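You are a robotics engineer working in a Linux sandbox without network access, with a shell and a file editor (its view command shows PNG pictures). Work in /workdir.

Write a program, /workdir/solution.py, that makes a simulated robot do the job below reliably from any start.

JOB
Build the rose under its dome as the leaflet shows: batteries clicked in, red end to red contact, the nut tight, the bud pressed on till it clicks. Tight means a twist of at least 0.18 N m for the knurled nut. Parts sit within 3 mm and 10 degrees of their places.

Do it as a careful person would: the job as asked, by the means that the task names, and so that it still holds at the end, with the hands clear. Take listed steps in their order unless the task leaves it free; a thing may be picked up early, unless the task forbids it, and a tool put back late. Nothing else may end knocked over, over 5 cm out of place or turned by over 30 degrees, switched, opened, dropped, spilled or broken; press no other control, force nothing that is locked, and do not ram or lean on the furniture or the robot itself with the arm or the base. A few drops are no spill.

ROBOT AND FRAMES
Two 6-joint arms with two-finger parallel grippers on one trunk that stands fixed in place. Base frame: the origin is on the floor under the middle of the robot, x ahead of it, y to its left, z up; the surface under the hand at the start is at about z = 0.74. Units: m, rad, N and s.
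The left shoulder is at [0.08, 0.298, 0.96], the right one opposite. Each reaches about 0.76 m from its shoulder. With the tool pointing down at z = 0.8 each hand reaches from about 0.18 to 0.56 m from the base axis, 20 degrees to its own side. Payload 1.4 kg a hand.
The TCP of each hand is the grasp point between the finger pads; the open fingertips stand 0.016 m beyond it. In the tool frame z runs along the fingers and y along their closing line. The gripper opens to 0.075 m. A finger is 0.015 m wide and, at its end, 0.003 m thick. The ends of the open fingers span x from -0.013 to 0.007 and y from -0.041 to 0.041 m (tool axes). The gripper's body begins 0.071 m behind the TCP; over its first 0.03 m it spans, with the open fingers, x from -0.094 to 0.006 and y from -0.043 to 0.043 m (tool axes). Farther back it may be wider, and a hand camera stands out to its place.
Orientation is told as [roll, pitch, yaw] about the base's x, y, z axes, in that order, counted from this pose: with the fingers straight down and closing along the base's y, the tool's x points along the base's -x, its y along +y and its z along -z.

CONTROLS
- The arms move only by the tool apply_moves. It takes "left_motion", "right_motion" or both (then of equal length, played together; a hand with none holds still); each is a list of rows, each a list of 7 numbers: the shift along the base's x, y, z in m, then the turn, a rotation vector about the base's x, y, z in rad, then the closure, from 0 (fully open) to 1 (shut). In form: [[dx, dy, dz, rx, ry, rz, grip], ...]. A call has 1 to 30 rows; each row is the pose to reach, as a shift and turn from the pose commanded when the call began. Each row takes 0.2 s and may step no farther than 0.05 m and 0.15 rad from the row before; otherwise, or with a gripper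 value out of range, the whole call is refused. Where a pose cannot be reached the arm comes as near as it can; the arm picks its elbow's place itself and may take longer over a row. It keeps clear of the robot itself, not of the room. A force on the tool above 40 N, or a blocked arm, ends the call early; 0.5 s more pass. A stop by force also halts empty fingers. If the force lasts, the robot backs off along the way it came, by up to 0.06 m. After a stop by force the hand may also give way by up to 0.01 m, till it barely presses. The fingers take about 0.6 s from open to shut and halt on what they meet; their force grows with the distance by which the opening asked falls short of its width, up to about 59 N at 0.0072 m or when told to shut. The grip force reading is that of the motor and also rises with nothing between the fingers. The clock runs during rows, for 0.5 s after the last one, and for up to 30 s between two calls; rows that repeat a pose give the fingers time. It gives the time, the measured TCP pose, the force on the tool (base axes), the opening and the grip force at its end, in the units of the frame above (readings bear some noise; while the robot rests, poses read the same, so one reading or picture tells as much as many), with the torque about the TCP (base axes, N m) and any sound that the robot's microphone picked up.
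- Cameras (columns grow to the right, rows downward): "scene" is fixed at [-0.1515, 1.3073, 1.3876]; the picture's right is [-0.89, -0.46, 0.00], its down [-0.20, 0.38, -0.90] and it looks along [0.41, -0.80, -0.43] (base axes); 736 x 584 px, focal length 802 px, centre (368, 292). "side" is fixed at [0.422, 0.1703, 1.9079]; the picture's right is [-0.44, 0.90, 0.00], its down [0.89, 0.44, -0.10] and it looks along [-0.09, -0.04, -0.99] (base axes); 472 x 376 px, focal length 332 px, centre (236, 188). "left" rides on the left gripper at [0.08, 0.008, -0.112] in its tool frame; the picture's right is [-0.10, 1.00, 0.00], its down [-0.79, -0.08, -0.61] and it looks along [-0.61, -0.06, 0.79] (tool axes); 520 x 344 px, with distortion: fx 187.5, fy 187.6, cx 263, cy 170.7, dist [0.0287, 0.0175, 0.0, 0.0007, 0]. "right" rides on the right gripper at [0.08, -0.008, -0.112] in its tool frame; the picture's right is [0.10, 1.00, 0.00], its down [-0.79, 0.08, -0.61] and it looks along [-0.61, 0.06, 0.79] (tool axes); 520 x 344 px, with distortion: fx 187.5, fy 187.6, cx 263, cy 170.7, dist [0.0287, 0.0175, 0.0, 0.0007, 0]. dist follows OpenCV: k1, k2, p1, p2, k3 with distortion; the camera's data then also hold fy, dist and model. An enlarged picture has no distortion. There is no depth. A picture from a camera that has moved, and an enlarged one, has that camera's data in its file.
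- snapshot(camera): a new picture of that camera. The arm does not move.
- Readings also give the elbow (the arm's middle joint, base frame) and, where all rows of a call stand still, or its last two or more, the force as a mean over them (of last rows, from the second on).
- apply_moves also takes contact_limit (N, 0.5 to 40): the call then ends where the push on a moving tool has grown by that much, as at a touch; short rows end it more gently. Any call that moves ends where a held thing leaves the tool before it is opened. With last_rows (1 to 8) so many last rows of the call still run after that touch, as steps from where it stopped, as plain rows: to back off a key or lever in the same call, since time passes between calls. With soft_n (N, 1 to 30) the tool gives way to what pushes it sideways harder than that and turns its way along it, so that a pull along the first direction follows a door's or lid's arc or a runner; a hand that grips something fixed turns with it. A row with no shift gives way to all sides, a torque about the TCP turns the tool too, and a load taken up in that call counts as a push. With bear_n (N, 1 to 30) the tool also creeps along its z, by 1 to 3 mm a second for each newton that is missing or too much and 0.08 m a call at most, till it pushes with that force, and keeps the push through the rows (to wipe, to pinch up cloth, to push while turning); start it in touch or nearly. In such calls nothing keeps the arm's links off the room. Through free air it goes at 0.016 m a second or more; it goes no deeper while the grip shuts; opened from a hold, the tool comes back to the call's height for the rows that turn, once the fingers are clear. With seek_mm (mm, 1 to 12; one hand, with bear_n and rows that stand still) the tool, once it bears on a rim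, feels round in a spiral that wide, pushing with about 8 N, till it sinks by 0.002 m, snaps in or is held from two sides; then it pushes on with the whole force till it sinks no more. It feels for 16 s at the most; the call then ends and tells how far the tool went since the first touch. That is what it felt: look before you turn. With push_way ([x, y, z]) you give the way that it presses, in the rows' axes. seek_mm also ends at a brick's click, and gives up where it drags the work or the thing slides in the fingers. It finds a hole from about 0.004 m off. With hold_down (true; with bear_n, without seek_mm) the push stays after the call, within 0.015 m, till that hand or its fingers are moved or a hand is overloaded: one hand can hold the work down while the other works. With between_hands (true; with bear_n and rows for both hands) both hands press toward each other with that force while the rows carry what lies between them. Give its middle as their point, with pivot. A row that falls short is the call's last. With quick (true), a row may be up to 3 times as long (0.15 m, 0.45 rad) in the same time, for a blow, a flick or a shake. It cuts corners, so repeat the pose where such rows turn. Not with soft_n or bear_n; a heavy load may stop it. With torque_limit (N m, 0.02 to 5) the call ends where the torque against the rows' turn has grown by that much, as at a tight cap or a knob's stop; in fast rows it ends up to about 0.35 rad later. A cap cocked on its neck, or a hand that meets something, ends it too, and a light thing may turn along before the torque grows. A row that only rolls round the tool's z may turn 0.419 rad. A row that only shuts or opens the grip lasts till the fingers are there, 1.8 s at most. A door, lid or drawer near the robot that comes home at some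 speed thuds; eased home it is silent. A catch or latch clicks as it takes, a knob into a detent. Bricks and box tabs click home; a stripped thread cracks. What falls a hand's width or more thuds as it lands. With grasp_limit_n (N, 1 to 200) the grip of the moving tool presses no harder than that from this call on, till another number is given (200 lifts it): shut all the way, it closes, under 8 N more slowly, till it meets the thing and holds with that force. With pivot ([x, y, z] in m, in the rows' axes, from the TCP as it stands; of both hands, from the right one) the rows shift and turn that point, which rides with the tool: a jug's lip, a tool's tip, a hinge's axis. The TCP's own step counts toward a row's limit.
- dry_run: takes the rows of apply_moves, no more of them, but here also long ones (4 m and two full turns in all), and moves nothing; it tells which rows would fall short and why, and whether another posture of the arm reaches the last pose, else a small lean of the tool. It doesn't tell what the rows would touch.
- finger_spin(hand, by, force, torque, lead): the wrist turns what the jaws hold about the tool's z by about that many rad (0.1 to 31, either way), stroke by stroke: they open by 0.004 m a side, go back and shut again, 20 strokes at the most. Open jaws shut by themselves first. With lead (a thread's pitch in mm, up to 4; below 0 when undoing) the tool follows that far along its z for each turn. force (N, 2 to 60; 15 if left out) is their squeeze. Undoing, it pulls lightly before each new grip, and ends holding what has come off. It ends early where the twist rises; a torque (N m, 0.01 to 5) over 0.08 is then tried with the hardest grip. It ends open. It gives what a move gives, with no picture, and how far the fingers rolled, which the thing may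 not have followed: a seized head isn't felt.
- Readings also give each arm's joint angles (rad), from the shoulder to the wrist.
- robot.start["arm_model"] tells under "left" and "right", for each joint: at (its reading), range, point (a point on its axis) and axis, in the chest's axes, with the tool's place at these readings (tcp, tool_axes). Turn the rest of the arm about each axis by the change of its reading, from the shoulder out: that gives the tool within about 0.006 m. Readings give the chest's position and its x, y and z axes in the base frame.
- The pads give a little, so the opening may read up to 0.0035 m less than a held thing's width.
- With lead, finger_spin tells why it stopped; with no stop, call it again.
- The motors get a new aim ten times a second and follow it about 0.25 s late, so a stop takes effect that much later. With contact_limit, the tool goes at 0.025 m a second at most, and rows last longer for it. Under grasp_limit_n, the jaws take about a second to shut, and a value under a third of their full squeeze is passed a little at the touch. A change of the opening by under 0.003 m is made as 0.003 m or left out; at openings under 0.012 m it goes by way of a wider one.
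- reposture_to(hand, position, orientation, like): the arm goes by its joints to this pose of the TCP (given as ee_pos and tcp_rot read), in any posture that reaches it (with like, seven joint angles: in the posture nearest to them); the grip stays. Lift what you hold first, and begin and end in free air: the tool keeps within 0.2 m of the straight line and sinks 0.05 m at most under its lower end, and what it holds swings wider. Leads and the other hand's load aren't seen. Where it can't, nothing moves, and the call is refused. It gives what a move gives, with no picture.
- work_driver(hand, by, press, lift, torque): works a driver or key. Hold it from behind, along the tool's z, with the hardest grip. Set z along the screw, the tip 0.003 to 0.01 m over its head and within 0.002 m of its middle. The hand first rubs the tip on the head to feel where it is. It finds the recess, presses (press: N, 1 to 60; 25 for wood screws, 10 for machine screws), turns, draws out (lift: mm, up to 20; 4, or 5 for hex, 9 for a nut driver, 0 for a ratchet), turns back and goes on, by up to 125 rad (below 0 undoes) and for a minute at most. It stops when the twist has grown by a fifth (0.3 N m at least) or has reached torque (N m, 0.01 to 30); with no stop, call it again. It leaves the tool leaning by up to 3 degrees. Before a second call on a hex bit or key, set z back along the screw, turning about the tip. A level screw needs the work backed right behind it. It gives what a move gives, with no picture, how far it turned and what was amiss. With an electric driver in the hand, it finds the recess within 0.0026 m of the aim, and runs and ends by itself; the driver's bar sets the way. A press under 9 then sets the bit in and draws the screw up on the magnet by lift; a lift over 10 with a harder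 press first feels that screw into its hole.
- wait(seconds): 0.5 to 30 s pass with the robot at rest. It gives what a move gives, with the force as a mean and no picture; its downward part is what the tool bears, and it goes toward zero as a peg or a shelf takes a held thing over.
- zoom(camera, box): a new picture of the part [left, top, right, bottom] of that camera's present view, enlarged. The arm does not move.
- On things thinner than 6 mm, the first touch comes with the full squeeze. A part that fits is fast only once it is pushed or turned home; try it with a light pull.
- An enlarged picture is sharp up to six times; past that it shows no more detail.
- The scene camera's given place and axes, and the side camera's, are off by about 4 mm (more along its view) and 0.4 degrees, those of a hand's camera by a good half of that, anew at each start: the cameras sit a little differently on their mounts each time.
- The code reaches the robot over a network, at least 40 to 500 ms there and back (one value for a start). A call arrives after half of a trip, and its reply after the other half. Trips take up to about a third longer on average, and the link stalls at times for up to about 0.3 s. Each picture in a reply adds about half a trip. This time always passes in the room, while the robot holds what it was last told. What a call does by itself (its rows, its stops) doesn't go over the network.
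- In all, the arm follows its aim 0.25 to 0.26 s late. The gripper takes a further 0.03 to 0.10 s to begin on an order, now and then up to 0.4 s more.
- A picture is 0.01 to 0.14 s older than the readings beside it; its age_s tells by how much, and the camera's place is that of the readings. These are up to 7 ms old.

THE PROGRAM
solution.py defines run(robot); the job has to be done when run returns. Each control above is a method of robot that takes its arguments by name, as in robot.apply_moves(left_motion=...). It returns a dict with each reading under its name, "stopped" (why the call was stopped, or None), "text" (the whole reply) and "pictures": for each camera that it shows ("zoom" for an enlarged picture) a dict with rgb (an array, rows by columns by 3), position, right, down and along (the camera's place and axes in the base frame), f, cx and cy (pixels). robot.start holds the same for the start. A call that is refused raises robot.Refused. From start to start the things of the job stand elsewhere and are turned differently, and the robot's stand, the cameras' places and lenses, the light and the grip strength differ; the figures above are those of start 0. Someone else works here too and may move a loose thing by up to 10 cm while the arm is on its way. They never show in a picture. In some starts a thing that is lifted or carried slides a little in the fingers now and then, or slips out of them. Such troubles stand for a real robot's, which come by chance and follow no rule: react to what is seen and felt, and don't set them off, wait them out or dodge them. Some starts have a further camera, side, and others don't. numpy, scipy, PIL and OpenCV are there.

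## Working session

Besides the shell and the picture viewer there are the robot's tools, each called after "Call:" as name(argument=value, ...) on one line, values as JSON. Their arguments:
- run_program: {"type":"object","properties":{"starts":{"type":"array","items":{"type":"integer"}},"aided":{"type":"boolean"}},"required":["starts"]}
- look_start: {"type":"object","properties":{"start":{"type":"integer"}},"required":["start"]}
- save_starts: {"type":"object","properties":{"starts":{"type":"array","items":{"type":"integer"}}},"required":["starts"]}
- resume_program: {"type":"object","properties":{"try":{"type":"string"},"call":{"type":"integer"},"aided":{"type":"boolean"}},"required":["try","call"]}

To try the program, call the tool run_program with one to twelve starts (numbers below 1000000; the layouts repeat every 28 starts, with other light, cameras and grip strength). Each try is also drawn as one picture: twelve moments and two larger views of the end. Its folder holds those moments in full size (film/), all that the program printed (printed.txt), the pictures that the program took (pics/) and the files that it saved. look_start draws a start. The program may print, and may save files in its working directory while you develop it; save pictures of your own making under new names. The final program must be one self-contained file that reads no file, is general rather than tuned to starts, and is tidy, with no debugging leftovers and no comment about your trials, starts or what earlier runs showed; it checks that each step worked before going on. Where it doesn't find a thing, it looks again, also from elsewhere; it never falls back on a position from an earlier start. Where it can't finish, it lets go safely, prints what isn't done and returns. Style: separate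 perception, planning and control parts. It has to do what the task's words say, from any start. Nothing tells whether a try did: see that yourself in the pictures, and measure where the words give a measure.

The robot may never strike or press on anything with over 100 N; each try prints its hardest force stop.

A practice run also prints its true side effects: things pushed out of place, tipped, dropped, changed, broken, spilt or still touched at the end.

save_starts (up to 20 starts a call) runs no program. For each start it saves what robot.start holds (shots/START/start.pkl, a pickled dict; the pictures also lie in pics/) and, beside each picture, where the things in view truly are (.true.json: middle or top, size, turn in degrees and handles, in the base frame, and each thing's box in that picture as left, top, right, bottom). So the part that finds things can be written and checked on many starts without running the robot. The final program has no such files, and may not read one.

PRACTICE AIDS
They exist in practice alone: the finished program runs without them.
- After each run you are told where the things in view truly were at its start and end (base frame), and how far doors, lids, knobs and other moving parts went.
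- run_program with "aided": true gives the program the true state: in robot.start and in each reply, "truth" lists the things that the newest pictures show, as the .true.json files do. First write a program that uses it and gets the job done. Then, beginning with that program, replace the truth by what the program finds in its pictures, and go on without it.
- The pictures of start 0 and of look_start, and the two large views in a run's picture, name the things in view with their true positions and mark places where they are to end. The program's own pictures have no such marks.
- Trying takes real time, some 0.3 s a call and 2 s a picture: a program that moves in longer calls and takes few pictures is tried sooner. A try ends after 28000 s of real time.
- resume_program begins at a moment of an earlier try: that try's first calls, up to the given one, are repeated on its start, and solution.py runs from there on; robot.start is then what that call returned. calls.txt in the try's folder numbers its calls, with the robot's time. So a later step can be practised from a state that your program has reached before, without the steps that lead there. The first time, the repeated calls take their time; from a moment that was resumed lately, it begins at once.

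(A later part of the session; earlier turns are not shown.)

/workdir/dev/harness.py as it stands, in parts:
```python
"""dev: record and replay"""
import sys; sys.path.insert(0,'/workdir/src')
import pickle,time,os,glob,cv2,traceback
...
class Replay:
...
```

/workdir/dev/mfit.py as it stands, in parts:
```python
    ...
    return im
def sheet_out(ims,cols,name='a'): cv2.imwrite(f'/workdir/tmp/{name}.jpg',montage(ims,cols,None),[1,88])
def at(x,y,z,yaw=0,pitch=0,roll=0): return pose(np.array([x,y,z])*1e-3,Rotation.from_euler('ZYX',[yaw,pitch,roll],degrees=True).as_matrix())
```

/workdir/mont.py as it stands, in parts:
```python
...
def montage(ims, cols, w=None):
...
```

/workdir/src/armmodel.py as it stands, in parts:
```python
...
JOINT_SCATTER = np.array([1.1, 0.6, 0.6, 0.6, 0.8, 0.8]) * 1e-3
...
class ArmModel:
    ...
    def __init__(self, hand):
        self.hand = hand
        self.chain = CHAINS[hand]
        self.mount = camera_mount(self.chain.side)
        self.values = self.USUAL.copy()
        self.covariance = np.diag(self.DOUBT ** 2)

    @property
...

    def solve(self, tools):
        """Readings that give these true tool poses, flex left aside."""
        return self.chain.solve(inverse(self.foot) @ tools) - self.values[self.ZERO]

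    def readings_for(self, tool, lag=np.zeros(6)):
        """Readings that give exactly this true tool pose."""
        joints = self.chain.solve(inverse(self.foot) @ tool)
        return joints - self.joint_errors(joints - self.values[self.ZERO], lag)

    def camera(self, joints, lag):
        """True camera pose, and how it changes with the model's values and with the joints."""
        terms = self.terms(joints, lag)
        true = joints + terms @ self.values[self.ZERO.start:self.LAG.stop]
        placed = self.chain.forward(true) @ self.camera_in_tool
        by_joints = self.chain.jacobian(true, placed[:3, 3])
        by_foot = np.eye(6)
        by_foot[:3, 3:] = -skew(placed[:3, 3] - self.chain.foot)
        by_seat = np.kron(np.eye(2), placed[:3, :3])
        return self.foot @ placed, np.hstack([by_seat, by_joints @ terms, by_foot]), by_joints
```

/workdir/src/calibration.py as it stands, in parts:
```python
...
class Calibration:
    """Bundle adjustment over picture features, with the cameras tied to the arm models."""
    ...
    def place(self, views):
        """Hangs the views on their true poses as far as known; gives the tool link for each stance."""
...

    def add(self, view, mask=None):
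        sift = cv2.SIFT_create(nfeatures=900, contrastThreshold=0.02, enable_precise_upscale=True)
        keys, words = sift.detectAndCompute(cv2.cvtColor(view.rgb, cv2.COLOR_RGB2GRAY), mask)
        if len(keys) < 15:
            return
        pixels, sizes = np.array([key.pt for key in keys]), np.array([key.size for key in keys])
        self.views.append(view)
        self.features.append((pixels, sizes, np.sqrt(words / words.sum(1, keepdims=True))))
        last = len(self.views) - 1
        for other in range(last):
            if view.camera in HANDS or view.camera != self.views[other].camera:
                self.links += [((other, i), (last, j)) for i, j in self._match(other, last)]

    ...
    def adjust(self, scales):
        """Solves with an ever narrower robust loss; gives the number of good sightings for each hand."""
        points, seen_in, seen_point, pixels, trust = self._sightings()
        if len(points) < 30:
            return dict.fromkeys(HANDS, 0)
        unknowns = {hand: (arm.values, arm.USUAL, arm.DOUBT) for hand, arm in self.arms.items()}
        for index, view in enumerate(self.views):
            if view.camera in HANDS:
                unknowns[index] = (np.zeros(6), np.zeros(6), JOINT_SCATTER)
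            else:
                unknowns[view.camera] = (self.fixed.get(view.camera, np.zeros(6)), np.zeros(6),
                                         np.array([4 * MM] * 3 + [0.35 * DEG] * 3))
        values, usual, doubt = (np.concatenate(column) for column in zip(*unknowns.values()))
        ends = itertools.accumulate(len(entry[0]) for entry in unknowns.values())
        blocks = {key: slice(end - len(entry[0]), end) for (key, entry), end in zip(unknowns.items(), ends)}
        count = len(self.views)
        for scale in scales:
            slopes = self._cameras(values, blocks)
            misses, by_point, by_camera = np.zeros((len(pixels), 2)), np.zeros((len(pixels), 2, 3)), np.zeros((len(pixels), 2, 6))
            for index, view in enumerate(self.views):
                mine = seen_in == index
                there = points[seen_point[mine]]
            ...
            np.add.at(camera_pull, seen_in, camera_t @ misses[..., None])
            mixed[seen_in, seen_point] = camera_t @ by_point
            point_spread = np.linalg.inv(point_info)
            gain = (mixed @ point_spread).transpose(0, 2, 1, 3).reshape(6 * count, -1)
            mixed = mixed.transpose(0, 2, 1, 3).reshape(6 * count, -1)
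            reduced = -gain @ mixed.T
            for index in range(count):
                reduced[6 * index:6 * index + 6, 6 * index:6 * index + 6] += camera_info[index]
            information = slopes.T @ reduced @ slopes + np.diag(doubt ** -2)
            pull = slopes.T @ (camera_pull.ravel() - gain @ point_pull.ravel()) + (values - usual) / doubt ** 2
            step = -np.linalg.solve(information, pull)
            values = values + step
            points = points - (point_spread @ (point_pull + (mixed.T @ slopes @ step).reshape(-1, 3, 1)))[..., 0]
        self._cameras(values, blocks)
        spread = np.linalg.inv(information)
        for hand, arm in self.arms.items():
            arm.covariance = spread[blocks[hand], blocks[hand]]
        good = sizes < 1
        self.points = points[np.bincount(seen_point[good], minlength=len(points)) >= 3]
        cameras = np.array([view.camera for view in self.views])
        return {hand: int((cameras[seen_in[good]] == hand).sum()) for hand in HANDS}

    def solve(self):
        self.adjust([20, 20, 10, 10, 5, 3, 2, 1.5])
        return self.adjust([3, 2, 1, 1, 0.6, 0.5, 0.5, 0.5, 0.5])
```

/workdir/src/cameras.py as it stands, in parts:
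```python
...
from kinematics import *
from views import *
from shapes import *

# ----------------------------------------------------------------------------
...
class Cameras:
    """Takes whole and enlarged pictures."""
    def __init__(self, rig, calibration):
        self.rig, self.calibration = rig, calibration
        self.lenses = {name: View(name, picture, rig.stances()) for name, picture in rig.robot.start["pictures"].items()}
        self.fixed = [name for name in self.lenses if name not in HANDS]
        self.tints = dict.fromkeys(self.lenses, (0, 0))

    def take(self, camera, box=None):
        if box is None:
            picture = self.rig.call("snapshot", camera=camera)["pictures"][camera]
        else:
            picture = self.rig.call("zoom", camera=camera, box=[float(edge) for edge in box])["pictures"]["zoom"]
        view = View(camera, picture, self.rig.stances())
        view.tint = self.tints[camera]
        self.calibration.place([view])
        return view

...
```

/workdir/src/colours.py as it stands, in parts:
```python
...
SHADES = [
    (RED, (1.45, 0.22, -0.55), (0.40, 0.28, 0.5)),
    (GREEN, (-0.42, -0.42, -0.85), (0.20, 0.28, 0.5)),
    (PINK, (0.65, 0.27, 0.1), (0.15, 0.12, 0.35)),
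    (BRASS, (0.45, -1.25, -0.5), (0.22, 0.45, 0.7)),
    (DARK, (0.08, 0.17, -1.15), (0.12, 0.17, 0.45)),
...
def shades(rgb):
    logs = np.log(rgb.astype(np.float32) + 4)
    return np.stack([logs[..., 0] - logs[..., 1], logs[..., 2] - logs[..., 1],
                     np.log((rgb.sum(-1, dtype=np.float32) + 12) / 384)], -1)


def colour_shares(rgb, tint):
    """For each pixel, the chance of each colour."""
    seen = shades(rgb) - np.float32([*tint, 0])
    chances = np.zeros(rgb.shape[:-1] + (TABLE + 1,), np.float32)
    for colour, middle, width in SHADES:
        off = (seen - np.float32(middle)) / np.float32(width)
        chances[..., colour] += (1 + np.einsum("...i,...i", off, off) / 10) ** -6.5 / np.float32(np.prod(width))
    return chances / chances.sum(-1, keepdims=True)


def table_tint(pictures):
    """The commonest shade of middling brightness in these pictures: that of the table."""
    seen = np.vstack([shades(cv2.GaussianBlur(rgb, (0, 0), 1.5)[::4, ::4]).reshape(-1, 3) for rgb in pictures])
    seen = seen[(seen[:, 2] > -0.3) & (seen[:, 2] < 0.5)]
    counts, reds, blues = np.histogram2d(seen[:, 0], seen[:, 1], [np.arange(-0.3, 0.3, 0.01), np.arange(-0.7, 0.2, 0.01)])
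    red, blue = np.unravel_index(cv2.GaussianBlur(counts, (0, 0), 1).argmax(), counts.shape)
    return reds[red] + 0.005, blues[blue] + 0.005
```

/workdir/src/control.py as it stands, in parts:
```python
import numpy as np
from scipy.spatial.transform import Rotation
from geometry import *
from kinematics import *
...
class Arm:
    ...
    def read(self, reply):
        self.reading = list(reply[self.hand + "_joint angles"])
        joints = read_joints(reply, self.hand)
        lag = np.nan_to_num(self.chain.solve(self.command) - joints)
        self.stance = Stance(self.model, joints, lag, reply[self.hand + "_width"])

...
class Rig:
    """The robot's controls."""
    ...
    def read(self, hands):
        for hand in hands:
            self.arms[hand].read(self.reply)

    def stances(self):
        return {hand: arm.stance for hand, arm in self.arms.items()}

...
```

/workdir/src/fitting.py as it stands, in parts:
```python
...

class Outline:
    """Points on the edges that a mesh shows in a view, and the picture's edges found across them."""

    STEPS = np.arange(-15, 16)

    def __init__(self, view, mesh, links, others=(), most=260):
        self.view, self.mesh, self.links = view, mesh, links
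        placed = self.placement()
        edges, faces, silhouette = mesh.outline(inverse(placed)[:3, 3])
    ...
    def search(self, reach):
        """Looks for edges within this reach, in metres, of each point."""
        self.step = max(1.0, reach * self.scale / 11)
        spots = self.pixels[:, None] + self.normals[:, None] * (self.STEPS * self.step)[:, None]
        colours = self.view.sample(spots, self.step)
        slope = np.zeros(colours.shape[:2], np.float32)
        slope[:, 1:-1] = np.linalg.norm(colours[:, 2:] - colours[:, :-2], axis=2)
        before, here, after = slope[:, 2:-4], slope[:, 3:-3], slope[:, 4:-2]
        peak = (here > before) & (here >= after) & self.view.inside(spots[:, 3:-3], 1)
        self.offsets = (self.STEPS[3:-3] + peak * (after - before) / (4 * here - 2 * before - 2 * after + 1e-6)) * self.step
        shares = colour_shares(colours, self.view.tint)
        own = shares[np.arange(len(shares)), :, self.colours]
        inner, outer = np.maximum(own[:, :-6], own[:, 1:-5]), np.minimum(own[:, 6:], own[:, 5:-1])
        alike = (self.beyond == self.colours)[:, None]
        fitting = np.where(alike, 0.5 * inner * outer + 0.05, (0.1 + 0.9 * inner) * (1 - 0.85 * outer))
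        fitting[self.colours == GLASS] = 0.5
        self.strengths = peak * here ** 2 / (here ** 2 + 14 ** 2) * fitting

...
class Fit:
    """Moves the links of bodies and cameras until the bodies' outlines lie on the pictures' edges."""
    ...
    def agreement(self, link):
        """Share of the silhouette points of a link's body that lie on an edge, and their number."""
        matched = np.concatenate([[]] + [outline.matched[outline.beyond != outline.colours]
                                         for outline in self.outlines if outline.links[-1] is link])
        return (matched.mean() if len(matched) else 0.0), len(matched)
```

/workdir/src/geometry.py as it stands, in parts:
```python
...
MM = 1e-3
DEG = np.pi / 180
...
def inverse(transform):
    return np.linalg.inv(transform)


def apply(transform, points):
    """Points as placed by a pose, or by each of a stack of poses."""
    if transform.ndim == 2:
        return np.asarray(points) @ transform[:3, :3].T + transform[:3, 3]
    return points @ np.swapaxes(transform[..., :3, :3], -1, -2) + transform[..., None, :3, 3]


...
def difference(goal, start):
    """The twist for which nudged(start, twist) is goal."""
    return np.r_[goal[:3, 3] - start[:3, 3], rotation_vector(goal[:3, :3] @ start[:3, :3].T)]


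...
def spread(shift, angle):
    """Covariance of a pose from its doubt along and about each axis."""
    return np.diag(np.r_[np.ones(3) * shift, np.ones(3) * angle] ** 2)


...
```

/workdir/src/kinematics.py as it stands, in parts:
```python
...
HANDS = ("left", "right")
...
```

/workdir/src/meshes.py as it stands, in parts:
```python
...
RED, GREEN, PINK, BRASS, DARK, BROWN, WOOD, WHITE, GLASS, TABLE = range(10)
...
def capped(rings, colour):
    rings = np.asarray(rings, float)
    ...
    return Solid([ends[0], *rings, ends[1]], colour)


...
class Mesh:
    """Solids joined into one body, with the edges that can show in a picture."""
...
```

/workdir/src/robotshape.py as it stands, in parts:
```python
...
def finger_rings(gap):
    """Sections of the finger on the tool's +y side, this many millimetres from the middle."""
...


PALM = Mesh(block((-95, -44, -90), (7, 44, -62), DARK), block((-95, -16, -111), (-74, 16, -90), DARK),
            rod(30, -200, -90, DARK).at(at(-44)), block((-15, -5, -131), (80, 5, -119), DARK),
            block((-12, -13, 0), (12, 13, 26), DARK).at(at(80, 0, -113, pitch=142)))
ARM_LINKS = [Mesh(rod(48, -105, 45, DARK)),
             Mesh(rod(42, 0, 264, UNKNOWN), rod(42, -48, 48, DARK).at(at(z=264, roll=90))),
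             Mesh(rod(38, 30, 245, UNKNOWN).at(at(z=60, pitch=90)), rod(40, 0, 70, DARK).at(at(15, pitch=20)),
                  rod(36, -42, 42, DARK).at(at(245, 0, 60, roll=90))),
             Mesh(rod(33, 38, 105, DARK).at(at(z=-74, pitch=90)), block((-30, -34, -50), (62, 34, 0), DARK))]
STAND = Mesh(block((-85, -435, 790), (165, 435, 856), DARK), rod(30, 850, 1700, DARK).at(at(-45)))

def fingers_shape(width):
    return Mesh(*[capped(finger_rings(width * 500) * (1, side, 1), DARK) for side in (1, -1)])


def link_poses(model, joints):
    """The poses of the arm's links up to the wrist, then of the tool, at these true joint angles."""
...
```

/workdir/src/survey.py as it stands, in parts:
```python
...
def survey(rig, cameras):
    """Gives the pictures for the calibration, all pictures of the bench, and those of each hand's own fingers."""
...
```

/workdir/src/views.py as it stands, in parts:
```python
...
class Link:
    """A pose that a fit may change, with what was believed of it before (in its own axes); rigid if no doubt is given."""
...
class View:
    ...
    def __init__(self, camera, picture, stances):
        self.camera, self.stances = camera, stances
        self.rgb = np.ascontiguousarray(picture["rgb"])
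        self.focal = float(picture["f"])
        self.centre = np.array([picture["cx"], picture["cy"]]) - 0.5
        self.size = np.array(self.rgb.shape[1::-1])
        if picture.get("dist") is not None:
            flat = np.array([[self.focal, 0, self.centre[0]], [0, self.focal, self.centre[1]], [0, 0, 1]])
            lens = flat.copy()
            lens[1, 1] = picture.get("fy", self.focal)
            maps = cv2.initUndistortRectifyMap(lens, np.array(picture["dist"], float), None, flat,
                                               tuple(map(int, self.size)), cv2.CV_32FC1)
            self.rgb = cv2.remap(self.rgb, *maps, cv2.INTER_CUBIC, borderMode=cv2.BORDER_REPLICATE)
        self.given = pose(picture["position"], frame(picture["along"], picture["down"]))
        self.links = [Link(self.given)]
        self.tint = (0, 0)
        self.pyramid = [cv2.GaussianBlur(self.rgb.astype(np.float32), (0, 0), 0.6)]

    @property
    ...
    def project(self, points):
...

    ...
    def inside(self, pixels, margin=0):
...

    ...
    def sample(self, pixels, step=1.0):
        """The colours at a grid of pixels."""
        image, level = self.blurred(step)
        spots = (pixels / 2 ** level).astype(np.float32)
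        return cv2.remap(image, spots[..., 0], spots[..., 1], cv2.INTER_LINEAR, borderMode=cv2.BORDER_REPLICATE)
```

```bash
cd /workdir && export OMP_NUM_THREADS=1 && python - <<'E'
s=open('src/colours.py').read()
a=s.index('def colour_shares'); b=s.index('def table_tint')
s=s[:a]+'''class Palette:
    """A table of each colour's chance for the pixels of one camera."""

    LEVELS = 64

    def __init__(self, tint=(0, 0)):
        levels = np.linspace(0, 1, self.LEVELS) ** 2 * 255
        seen = shades(np.stack(np.meshgrid(levels, levels, levels, indexing="ij"), -1).reshape(-1, 3)) - np.float32([*tint, 0])
        chances = np.zeros((len(seen), TABLE + 1), np.float32)
        for colour, middle, width in SHADES:
            off = (seen - np.float32(middle)) / np.float32(width)
            chances[:, colour] += (1 + (off * off).sum(1) / 10) ** -6.5 / np.prod(width)
        self.chances = chances / chances.sum(1, keepdims=True)

    def __call__(self, rgb):
        level = (np.sqrt(rgb * np.float32(1 / 255)) * (self.LEVELS - 1) + 0.5).astype(np.int32)
        return self.chances[(level[..., 0] * self.LEVELS + level[..., 1]) * self.LEVELS + level[..., 2]]


'''+s[b:]
open('src/colours.py','w').write(s)
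s=open('src/fitting.py').read()
s=s.replace('colour_shares(colours, self.view.tint)','self.view.palette(colours)')
s=s.replace('''class Outline:''','''def covered(view, placed, margin=0):
    """Which pixels these meshes cover, with a margin in pixels."""
    mask, back = np.zeros(view.rgb.shape[:2], np.uint8), inverse(view.pose)
    for mesh, transform in placed:
        local = apply(back @ transform, mesh.points)
        pixels = np.clip(view.pixels(local), -3e4, 3e4)
        beyond = np.packbits(np.hstack([pixels < 0, pixels > view.size, local[:, 2:] < 0.01]), axis=1)[:, 0]
        shown = (np.bitwise_and.reduce(beyond[mesh.faces], 1) == 0) & (mesh.colours != GLASS)
        shown &= mesh.normals @ inverse(back @ transform)[:3, 3] > mesh.offsets
        for corners in np.round(pixels[mesh.faces[shown]]).astype(np.int32):
            cv2.fillConvexPoly(mask, corners, 1)
    return cv2.dilate(mask, np.ones((2 * margin + 1,) * 2, np.uint8)) > 0


class Outline:''')
open('src/fitting.py','w').write(s)
s=open('src/views.py').read()
s=s.replace('        self.tint = (0, 0)\n','        self.palette = None\n')
s=s.replace('''        self.pyramid = [cv2.GaussianBlur(self.rgb.astype(np.float32), (0, 0), 0.6)]
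''','''        self.pyramid = [cv2.GaussianBlur(self.rgb, (0, 0), 0.6)]
''').replace('''borderMode=cv2.BORDER_REPLICATE)
''','''borderMode=cv2.BORDER_REPLICATE)
''')
s=s.replace('''        return cv2.remap(image, spots[..., 0], spots[..., 1], cv2.INTER_LINEAR, borderMode=cv2.BORDER_REPLICATE)''','''        return cv2.remap(image, spots[..., 0], spots[..., 1], cv2.INTER_LINEAR,
                         borderMode=cv2.BORDER_REPLICATE).astype(np.float32)''')
open('src/views.py','w').write(s)
s=open('src/cameras.py').read()
s=s.replace('self.tints = dict.fromkeys(self.lenses, (0, 0))','self.palettes = {}').replace('view.tint = self.tints[camera]','view.palette = self.palettes.get(camera)')
s=s.replace('''    def take(''','''    def balance(self, views):
        """Learns each camera's colour cast from these pictures of the bench."""
        for camera in self.lenses:
            self.palettes[camera] = Palette(table_tint([view.rgb for view in views if view.camera == camera]))
        for view in views:
            view.palette = self.palettes[view.camera]

    def take(''')
open('src/cameras.py','w').write(s)
s=open('src/robotshape.py').read()
s=s.replace('''def fingers_shape(width):
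    return Mesh(*[capped(finger_rings(width * 500) * (1, side, 1), DARK) for side in (1, -1)])
''','''@lru_cache(64)
def fingers_shape(width):
    return Mesh(*[capped(finger_rings(width / 2 / MM) * (1, side, 1), DARK) for side in (1, -1)])
''').replace('import numpy as np','from functools import lru_cache\nimport numpy as np')
s+='''

def robot_shapes(stances):
    """The robot's meshes with their poses."""
    placed = [(STAND, np.eye(4))]
    for stance in stances.values():
        poses = link_poses(stance.model, stance.true_joints)
        placed += [*zip([*ARM_LINKS, PALM], poses), (fingers_shape(stance.width), poses[-1])]
    return placed
'''
open('src/robotshape.py','w').write(s)
s=open('src/armmodel.py').read()
s=s.replace('''        self.values = self.USUAL.copy()
        self.covariance = np.diag(self.DOUBT ** 2)
''','''        self.values, self.expected, self.doubt = self.USUAL.copy(), self.USUAL.copy(), np.diag(self.DOUBT ** 2)
''')
a=s.index('    def solve'); b=s.index('    def camera(')
s=s[:a]+'''    def solve(self, tools):
        """The true joint angles for these tool poses."""
        return self.chain.solve(inverse(self.foot) @ tools)

    def forward(self, joints):
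        return self.foot @ self.chain.forward(joints)

    def slack(self, joints):
        """How far both the true angles and their readings stand from the joints' ends."""
        return np.minimum(self.chain.slack(joints), self.chain.slack(joints - self.values[self.ZERO]))

'''+s[b:]
open('src/armmodel.py','w').write(s)
s=open('src/calibration.py').read()
s=s.replace('(arm.values, arm.USUAL, arm.DOUBT)','(arm.values, arm.expected, arm.doubt)').replace('np.zeros(6), JOINT_SCATTER)','np.zeros(6), np.diag(JOINT_SCATTER ** 2))').replace('''np.zeros(6),
                                         np.array([4 * MM] * 3 + [0.35 * DEG] * 3))''','np.zeros(6), spread(4 * MM, 0.35 * DEG))')
s=s.replace('''        values, usual, doubt = (np.concatenate(column) for column in zip(*unknowns.values()))
''','''        values, usual, doubts = zip(*unknowns.values())
        values, usual, belief = np.concatenate(values), np.concatenate(usual), inverse(block_diag(*doubts))
''').replace('np.diag(doubt ** -2)','belief').replace('(values - usual) / doubt ** 2','belief @ (values - usual)')
s=s.replace('''        spread = np.linalg.inv(information)
        for hand, arm in self.arms.items():
            arm.covariance = spread[blocks[hand], blocks[hand]]
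''','').replace('import numpy as np\n','import numpy as np\nfrom scipy.linalg import block_diag\n').replace('from views import *','from views import *\nfrom fitting import *\nfrom robotshape import *')
s=s.replace('''    def add(self, view, mask=None):
''','''    def seat_camera(self, hand, views):
        """Finds the hand's camera against its own fingers."""
        arm = self.arms[hand]
        seat = Link(arm.mount, arm.doubt[arm.SEAT, arm.SEAT].copy())
        for view in views:
            view.links = [seat]
        fingers = [Link(np.eye(4))]
        fit = Fit([(view, fingers_shape(view.stances[hand].width), fingers) for view in views],
                  lambda view: [(PALM, np.eye(4))]).solve([6 * MM, 4 * MM, 2 * MM, 1.2 * MM])
        if fit.agreement(fingers[0])[0] > 0.4:
            arm.values[arm.SEAT] = arm.expected[arm.SEAT] = difference(inverse(arm.mount) @ seat.pose, np.eye(4))
            arm.doubt[arm.SEAT, arm.SEAT] = 2 * seat.posterior + spread(0.2 * MM, 1e-3)

    def add(self, view):
        margin = int(view.focal * (0.025 if view.camera in HANDS else 0.015))
        mask = np.uint8(~covered(view, robot_shapes(view.stances), margin))
''')
open('src/calibration.py','w').write(s)
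E
cat >> src/survey.py <<'E'


def calibrate(cameras, whole, views, fingers):
    """Finds the arms' errors and the cameras' places; gives how many features each hand's pictures shared."""
    calibration = cameras.calibration
    cameras.balance([view for view in views if view.camera not in HANDS or view not in whole])
    for view in whole + sum(fingers.values(), []):
        view.palette = cameras.palettes[view.camera]
    for hand in HANDS:
        calibration.seat_camera(hand, fingers[hand])
    calibration.place(whole)
    for view in whole:
        calibration.add(view)
    return calibration.solve()
E
cat > dev/draw.py <<'E'
from harness import *
sys.path.insert(0,'/workdir')
from mont import montage
from fitting import *
def overlay(v,items,size=400,pad=0.15,focus=None,others=(),text='',draw=True):
    """items: (mesh,pose)"""
    P=v.project(np.vstack([apply(T,m.points) for m,T in items]) if focus is None else focus); lo,hi=np.maximum(P.min(0),0),np.minimum(P.max(0),v.size); c=(lo+hi)/2; h=max((hi-lo).max(),10)*(0.5+pad); k=size/2/h
    A=np.array([[k,0,size/2-k*c[0]],[0,k,size/2-k*c[1]]])
    if v.camera in HANDS: A=-A; A[:,2]+=size
    im=cv2.warpAffine(v.rgb[:,:,::-1].copy(),A,(size,size),flags=cv2.INTER_CUBIC); im=(255*(im/255.)**0.75).astype(np.uint8)
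    for i,(m,T) in enumerate(items if draw else []):
        o=Outline(v,m,[Link(T)],[x for j,x in enumerate(items) if j!=i]+list(others),most=300)
        for p,sil in zip(o.pixels@A[:,:2].T+A[:,2],o.silhouette): cv2.circle(im,tuple(np.round(p*8).astype(int)),5,(255,255,0) if sil else (0,255,255),-1,cv2.LINE_AA,3)
    cv2.putText(im,text,(3,14),0,.45,(0,0,0),3); cv2.putText(im,text,(3,14),0,.45,(255,255,255),1)
    return im
def sheet_out(ims,cols,name='a'): cv2.imwrite(f'/workdir/tmp/{name}.jpg',montage(ims,cols,None),[1,88])
E
cat > dev/t_cal.py <<'E'
from draw import *
from calibration import *
from control import *
from cameras import *
from survey import *
def load(run):
    robot=Replay(run); cal=Calibration(); rig=Rig(robot,cal.arms); cams=Cameras(rig,cal)
    whole,views,fingers=survey(rig,cams); t=time.time(); good=calibrate(cams,whole,views,fingers); cal.place(views); print(run,good,len(cal.points),'%.1fs'%(time.time()-t))
    return cal,rig,cams,views,fingers
if __name__=='__main__':
    ims=[]
    for run in sys.argv[1:]:
        cal,rig,cams,views,fingers=load(run)
        for h,a in cal.arms.items(): print((a.values.reshape(6,6)*1e3).round(1),(a.expected[:6]*1e3).round(1))
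        print(cal.fixed)
        X,Y=np.meshgrid(np.arange(.86,.14,-.004),np.arange(.84,-.76,-.004),indexing='ij'); t=time.time()
        best=np.zeros(X.shape+(10,)); M=[covered(v,robot_shapes(v.stances),3) for v in views]; print(time.time()-t)
        for z in (.744,.752,.762,.775):
            P=np.stack([X,Y,0*X+z],-1); S=np.zeros(X.shape+(10,),np.float32); W=np.zeros(X.shape,np.float32)
            for v,m in zip(views,M):
                l=apply(inverse(v.pose),P); px=v.pixels(l); ok=v.inside(px)&(l[...,2]>.05); ij=px[ok].round().astype(int); ok[ok]=~m[ij[:,1],ij[:,0]]; ij=px[ok].round().astype(int)
                w=np.minimum(v.focal/np.linalg.norm(l[ok],axis=1),1000)**2*1e-6
                S[ok]+=v.palette(v.pyramid[0][ij[:,1],ij[:,0]])*w[:,None]; W[ok]+=w
            best=np.maximum(best,S/(W[...,None]+.3))
        print(time.time()-t)
        for cs in ((RED,GREEN,PINK),(BRASS,WOOD,WHITE),(BROWN,DARK,TABLE)): ims.append(cv2.resize((best[...,cs[::-1]]*255).astype(np.uint8),None,fx=2.4,fy=2.4))
    n=len(ims)//3; sheet_out([ims[3*j+i] for i in range(3) for j in range(n)],n)
E
cd dev && timeout 300 python t_cal.py 011_start0 011_start1
```

```text
Traceback (most recent call last):
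  File "/workdir/dev/t_cal.py", line 13, in <module>
    cal,rig,cams,views,fingers=load(run)
                               ~~~~^^^^^
  File "/workdir/dev/t_cal.py", line 8, in load
    whole,views,fingers=survey(rig,cams); t=time.time(); good=calibrate(cams,whole,views,fingers); cal.place(views); print(run,good,len(cal.points),'%.1fs'%(time.time()-t))
                        ~~~~~~^^^^^^^^^^
  File "/workdir/src/survey.py", line 31, in survey
    fingers[hand] = [whole[-1], cameras.enlarge(hand, apply(rig.arms[hand].tool, [[0, 0, 0.03], [0, 0, -0.065]]))]
                                ~~~~~~~~~~~~~~~^^^^^^^^^^^^^^^^^^^^^^^^^^^^^^^^^^^^^^^^^^^^^^^^^^^^^^^^^^^^^^^^^^
  File "/workdir/src/cameras.py", line 55, in enlarge
    return self.take(camera, [*corner, *(corner + span)])
           ~~~~~~~~~^^^^^^^^^^^^^^^^^^^^^^^^^^^^^^^^^^^^^
  File "/workdir/src/cameras.py", line 34, in take
    view = View(camera, picture, self.rig.stances())
  File "/workdir/src/views.py", line 39, in __init__
    self.rgb = np.ascontiguousarray(picture["rgb"])
                                    ~~~~~~~^^^^^^^
KeyError: 'rgb'
```

View /workdir/tmp/a.jpg

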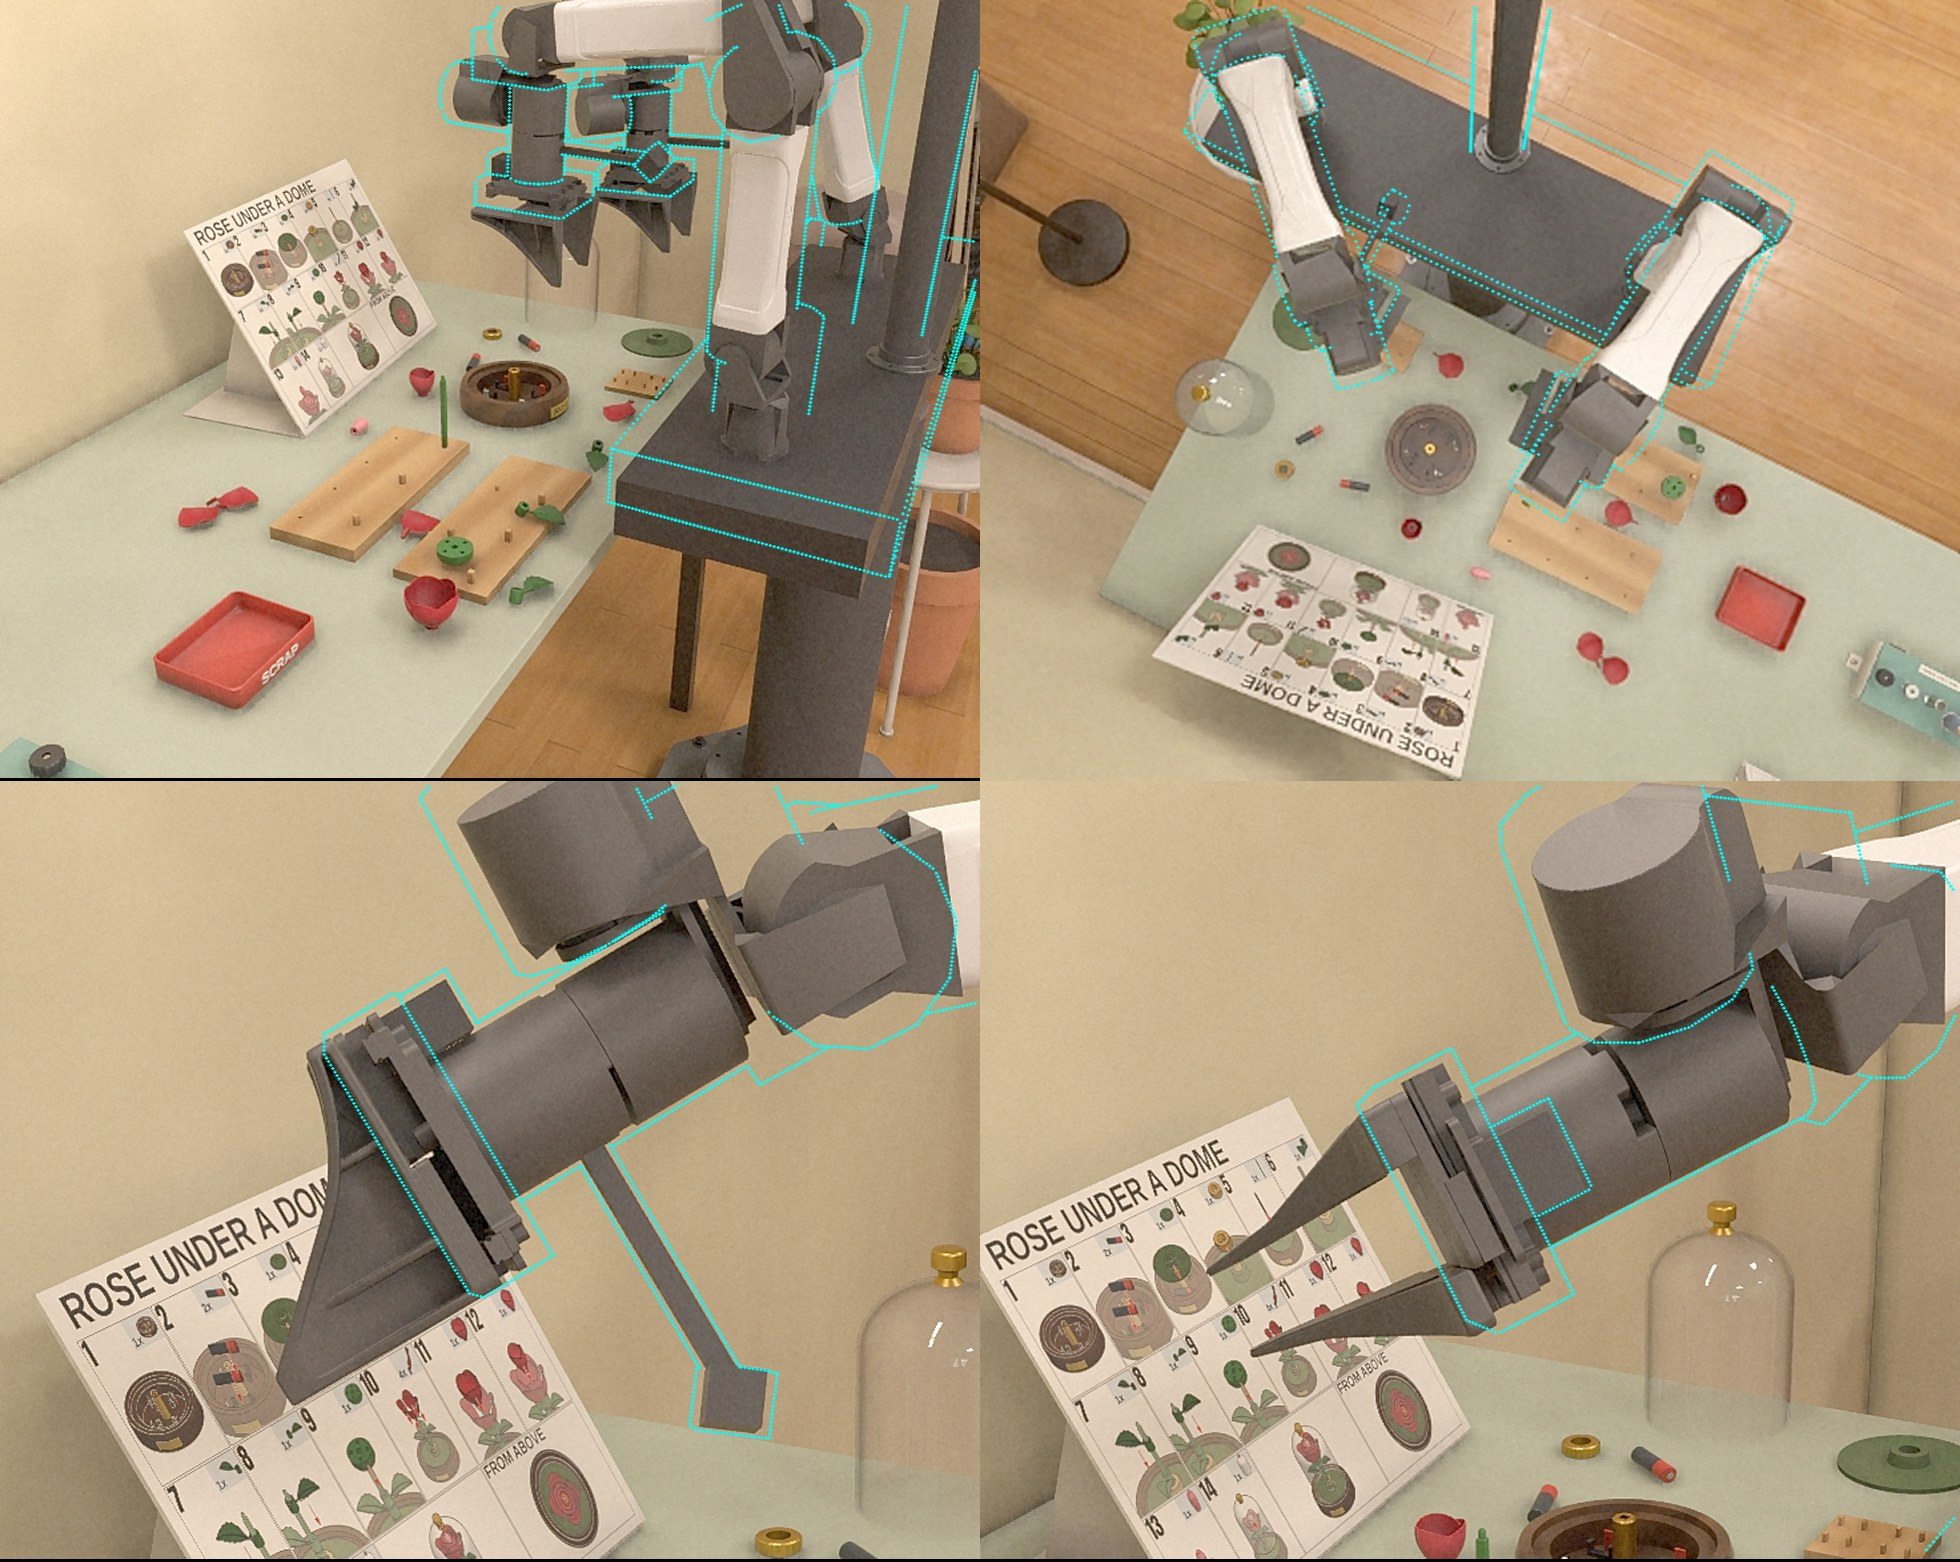

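```bash
cd /workdir; ls; wc -l src/*.py dev/*.py
```

```text
dev
mont.py
pics
runs
shots
solution.py
src
start0
tmp
    84 src/armmodel.py
   203 src/calibration.py
    69 src/cameras.py
    53 src/colours.py
   157 src/control.py
   189 src/fitting.py
   106 src/geometry.py
   100 src/kinematics.py
   103 src/meshes.py
    51 src/robotshape.py
   152 src/shapes.py
    49 src/survey.py
    92 src/views.py
    81 dev/basic.py
    31 dev/calib_log.py
     8 dev/colors.py
    60 dev/d_survey.py
    16 dev/draw.py
    43 dev/fitflex.py
    45 dev/harness.py
    15 dev/look.py
    23 dev/m_arm.py
    21 dev/m_base.py
    28 dev/m_boards.py
    11 dev/m_bud.py
    14 dev/m_calyx.py
    18 dev/m_dome.py
    15 dev/m_grip.py
    30 dev/m_grip2.py
    25 dev/m_grip3.py
    10 dev/m_lay.py
    25 dev/m_leaf.py
    14 dev/m_leaflet.py
    33 dev/m_ortho.py
    34 dev/m_petal.py
    23 dev/m_petal2.py
    29 dev/m_rest.py
    50 dev/m_ring.py
    12 dev/m_stand.py
    74 dev/mfit.py
    63 dev/pba.py
    87 dev/sfm.py
     8 dev/show.py
    18 dev/t.py
    27 dev/t_cal.py
    24 dev/t_kin.py
    13 dev/t_off.py
    16 dev/t_stick.py
    14 dev/t_stiff.py
  2466 total
```

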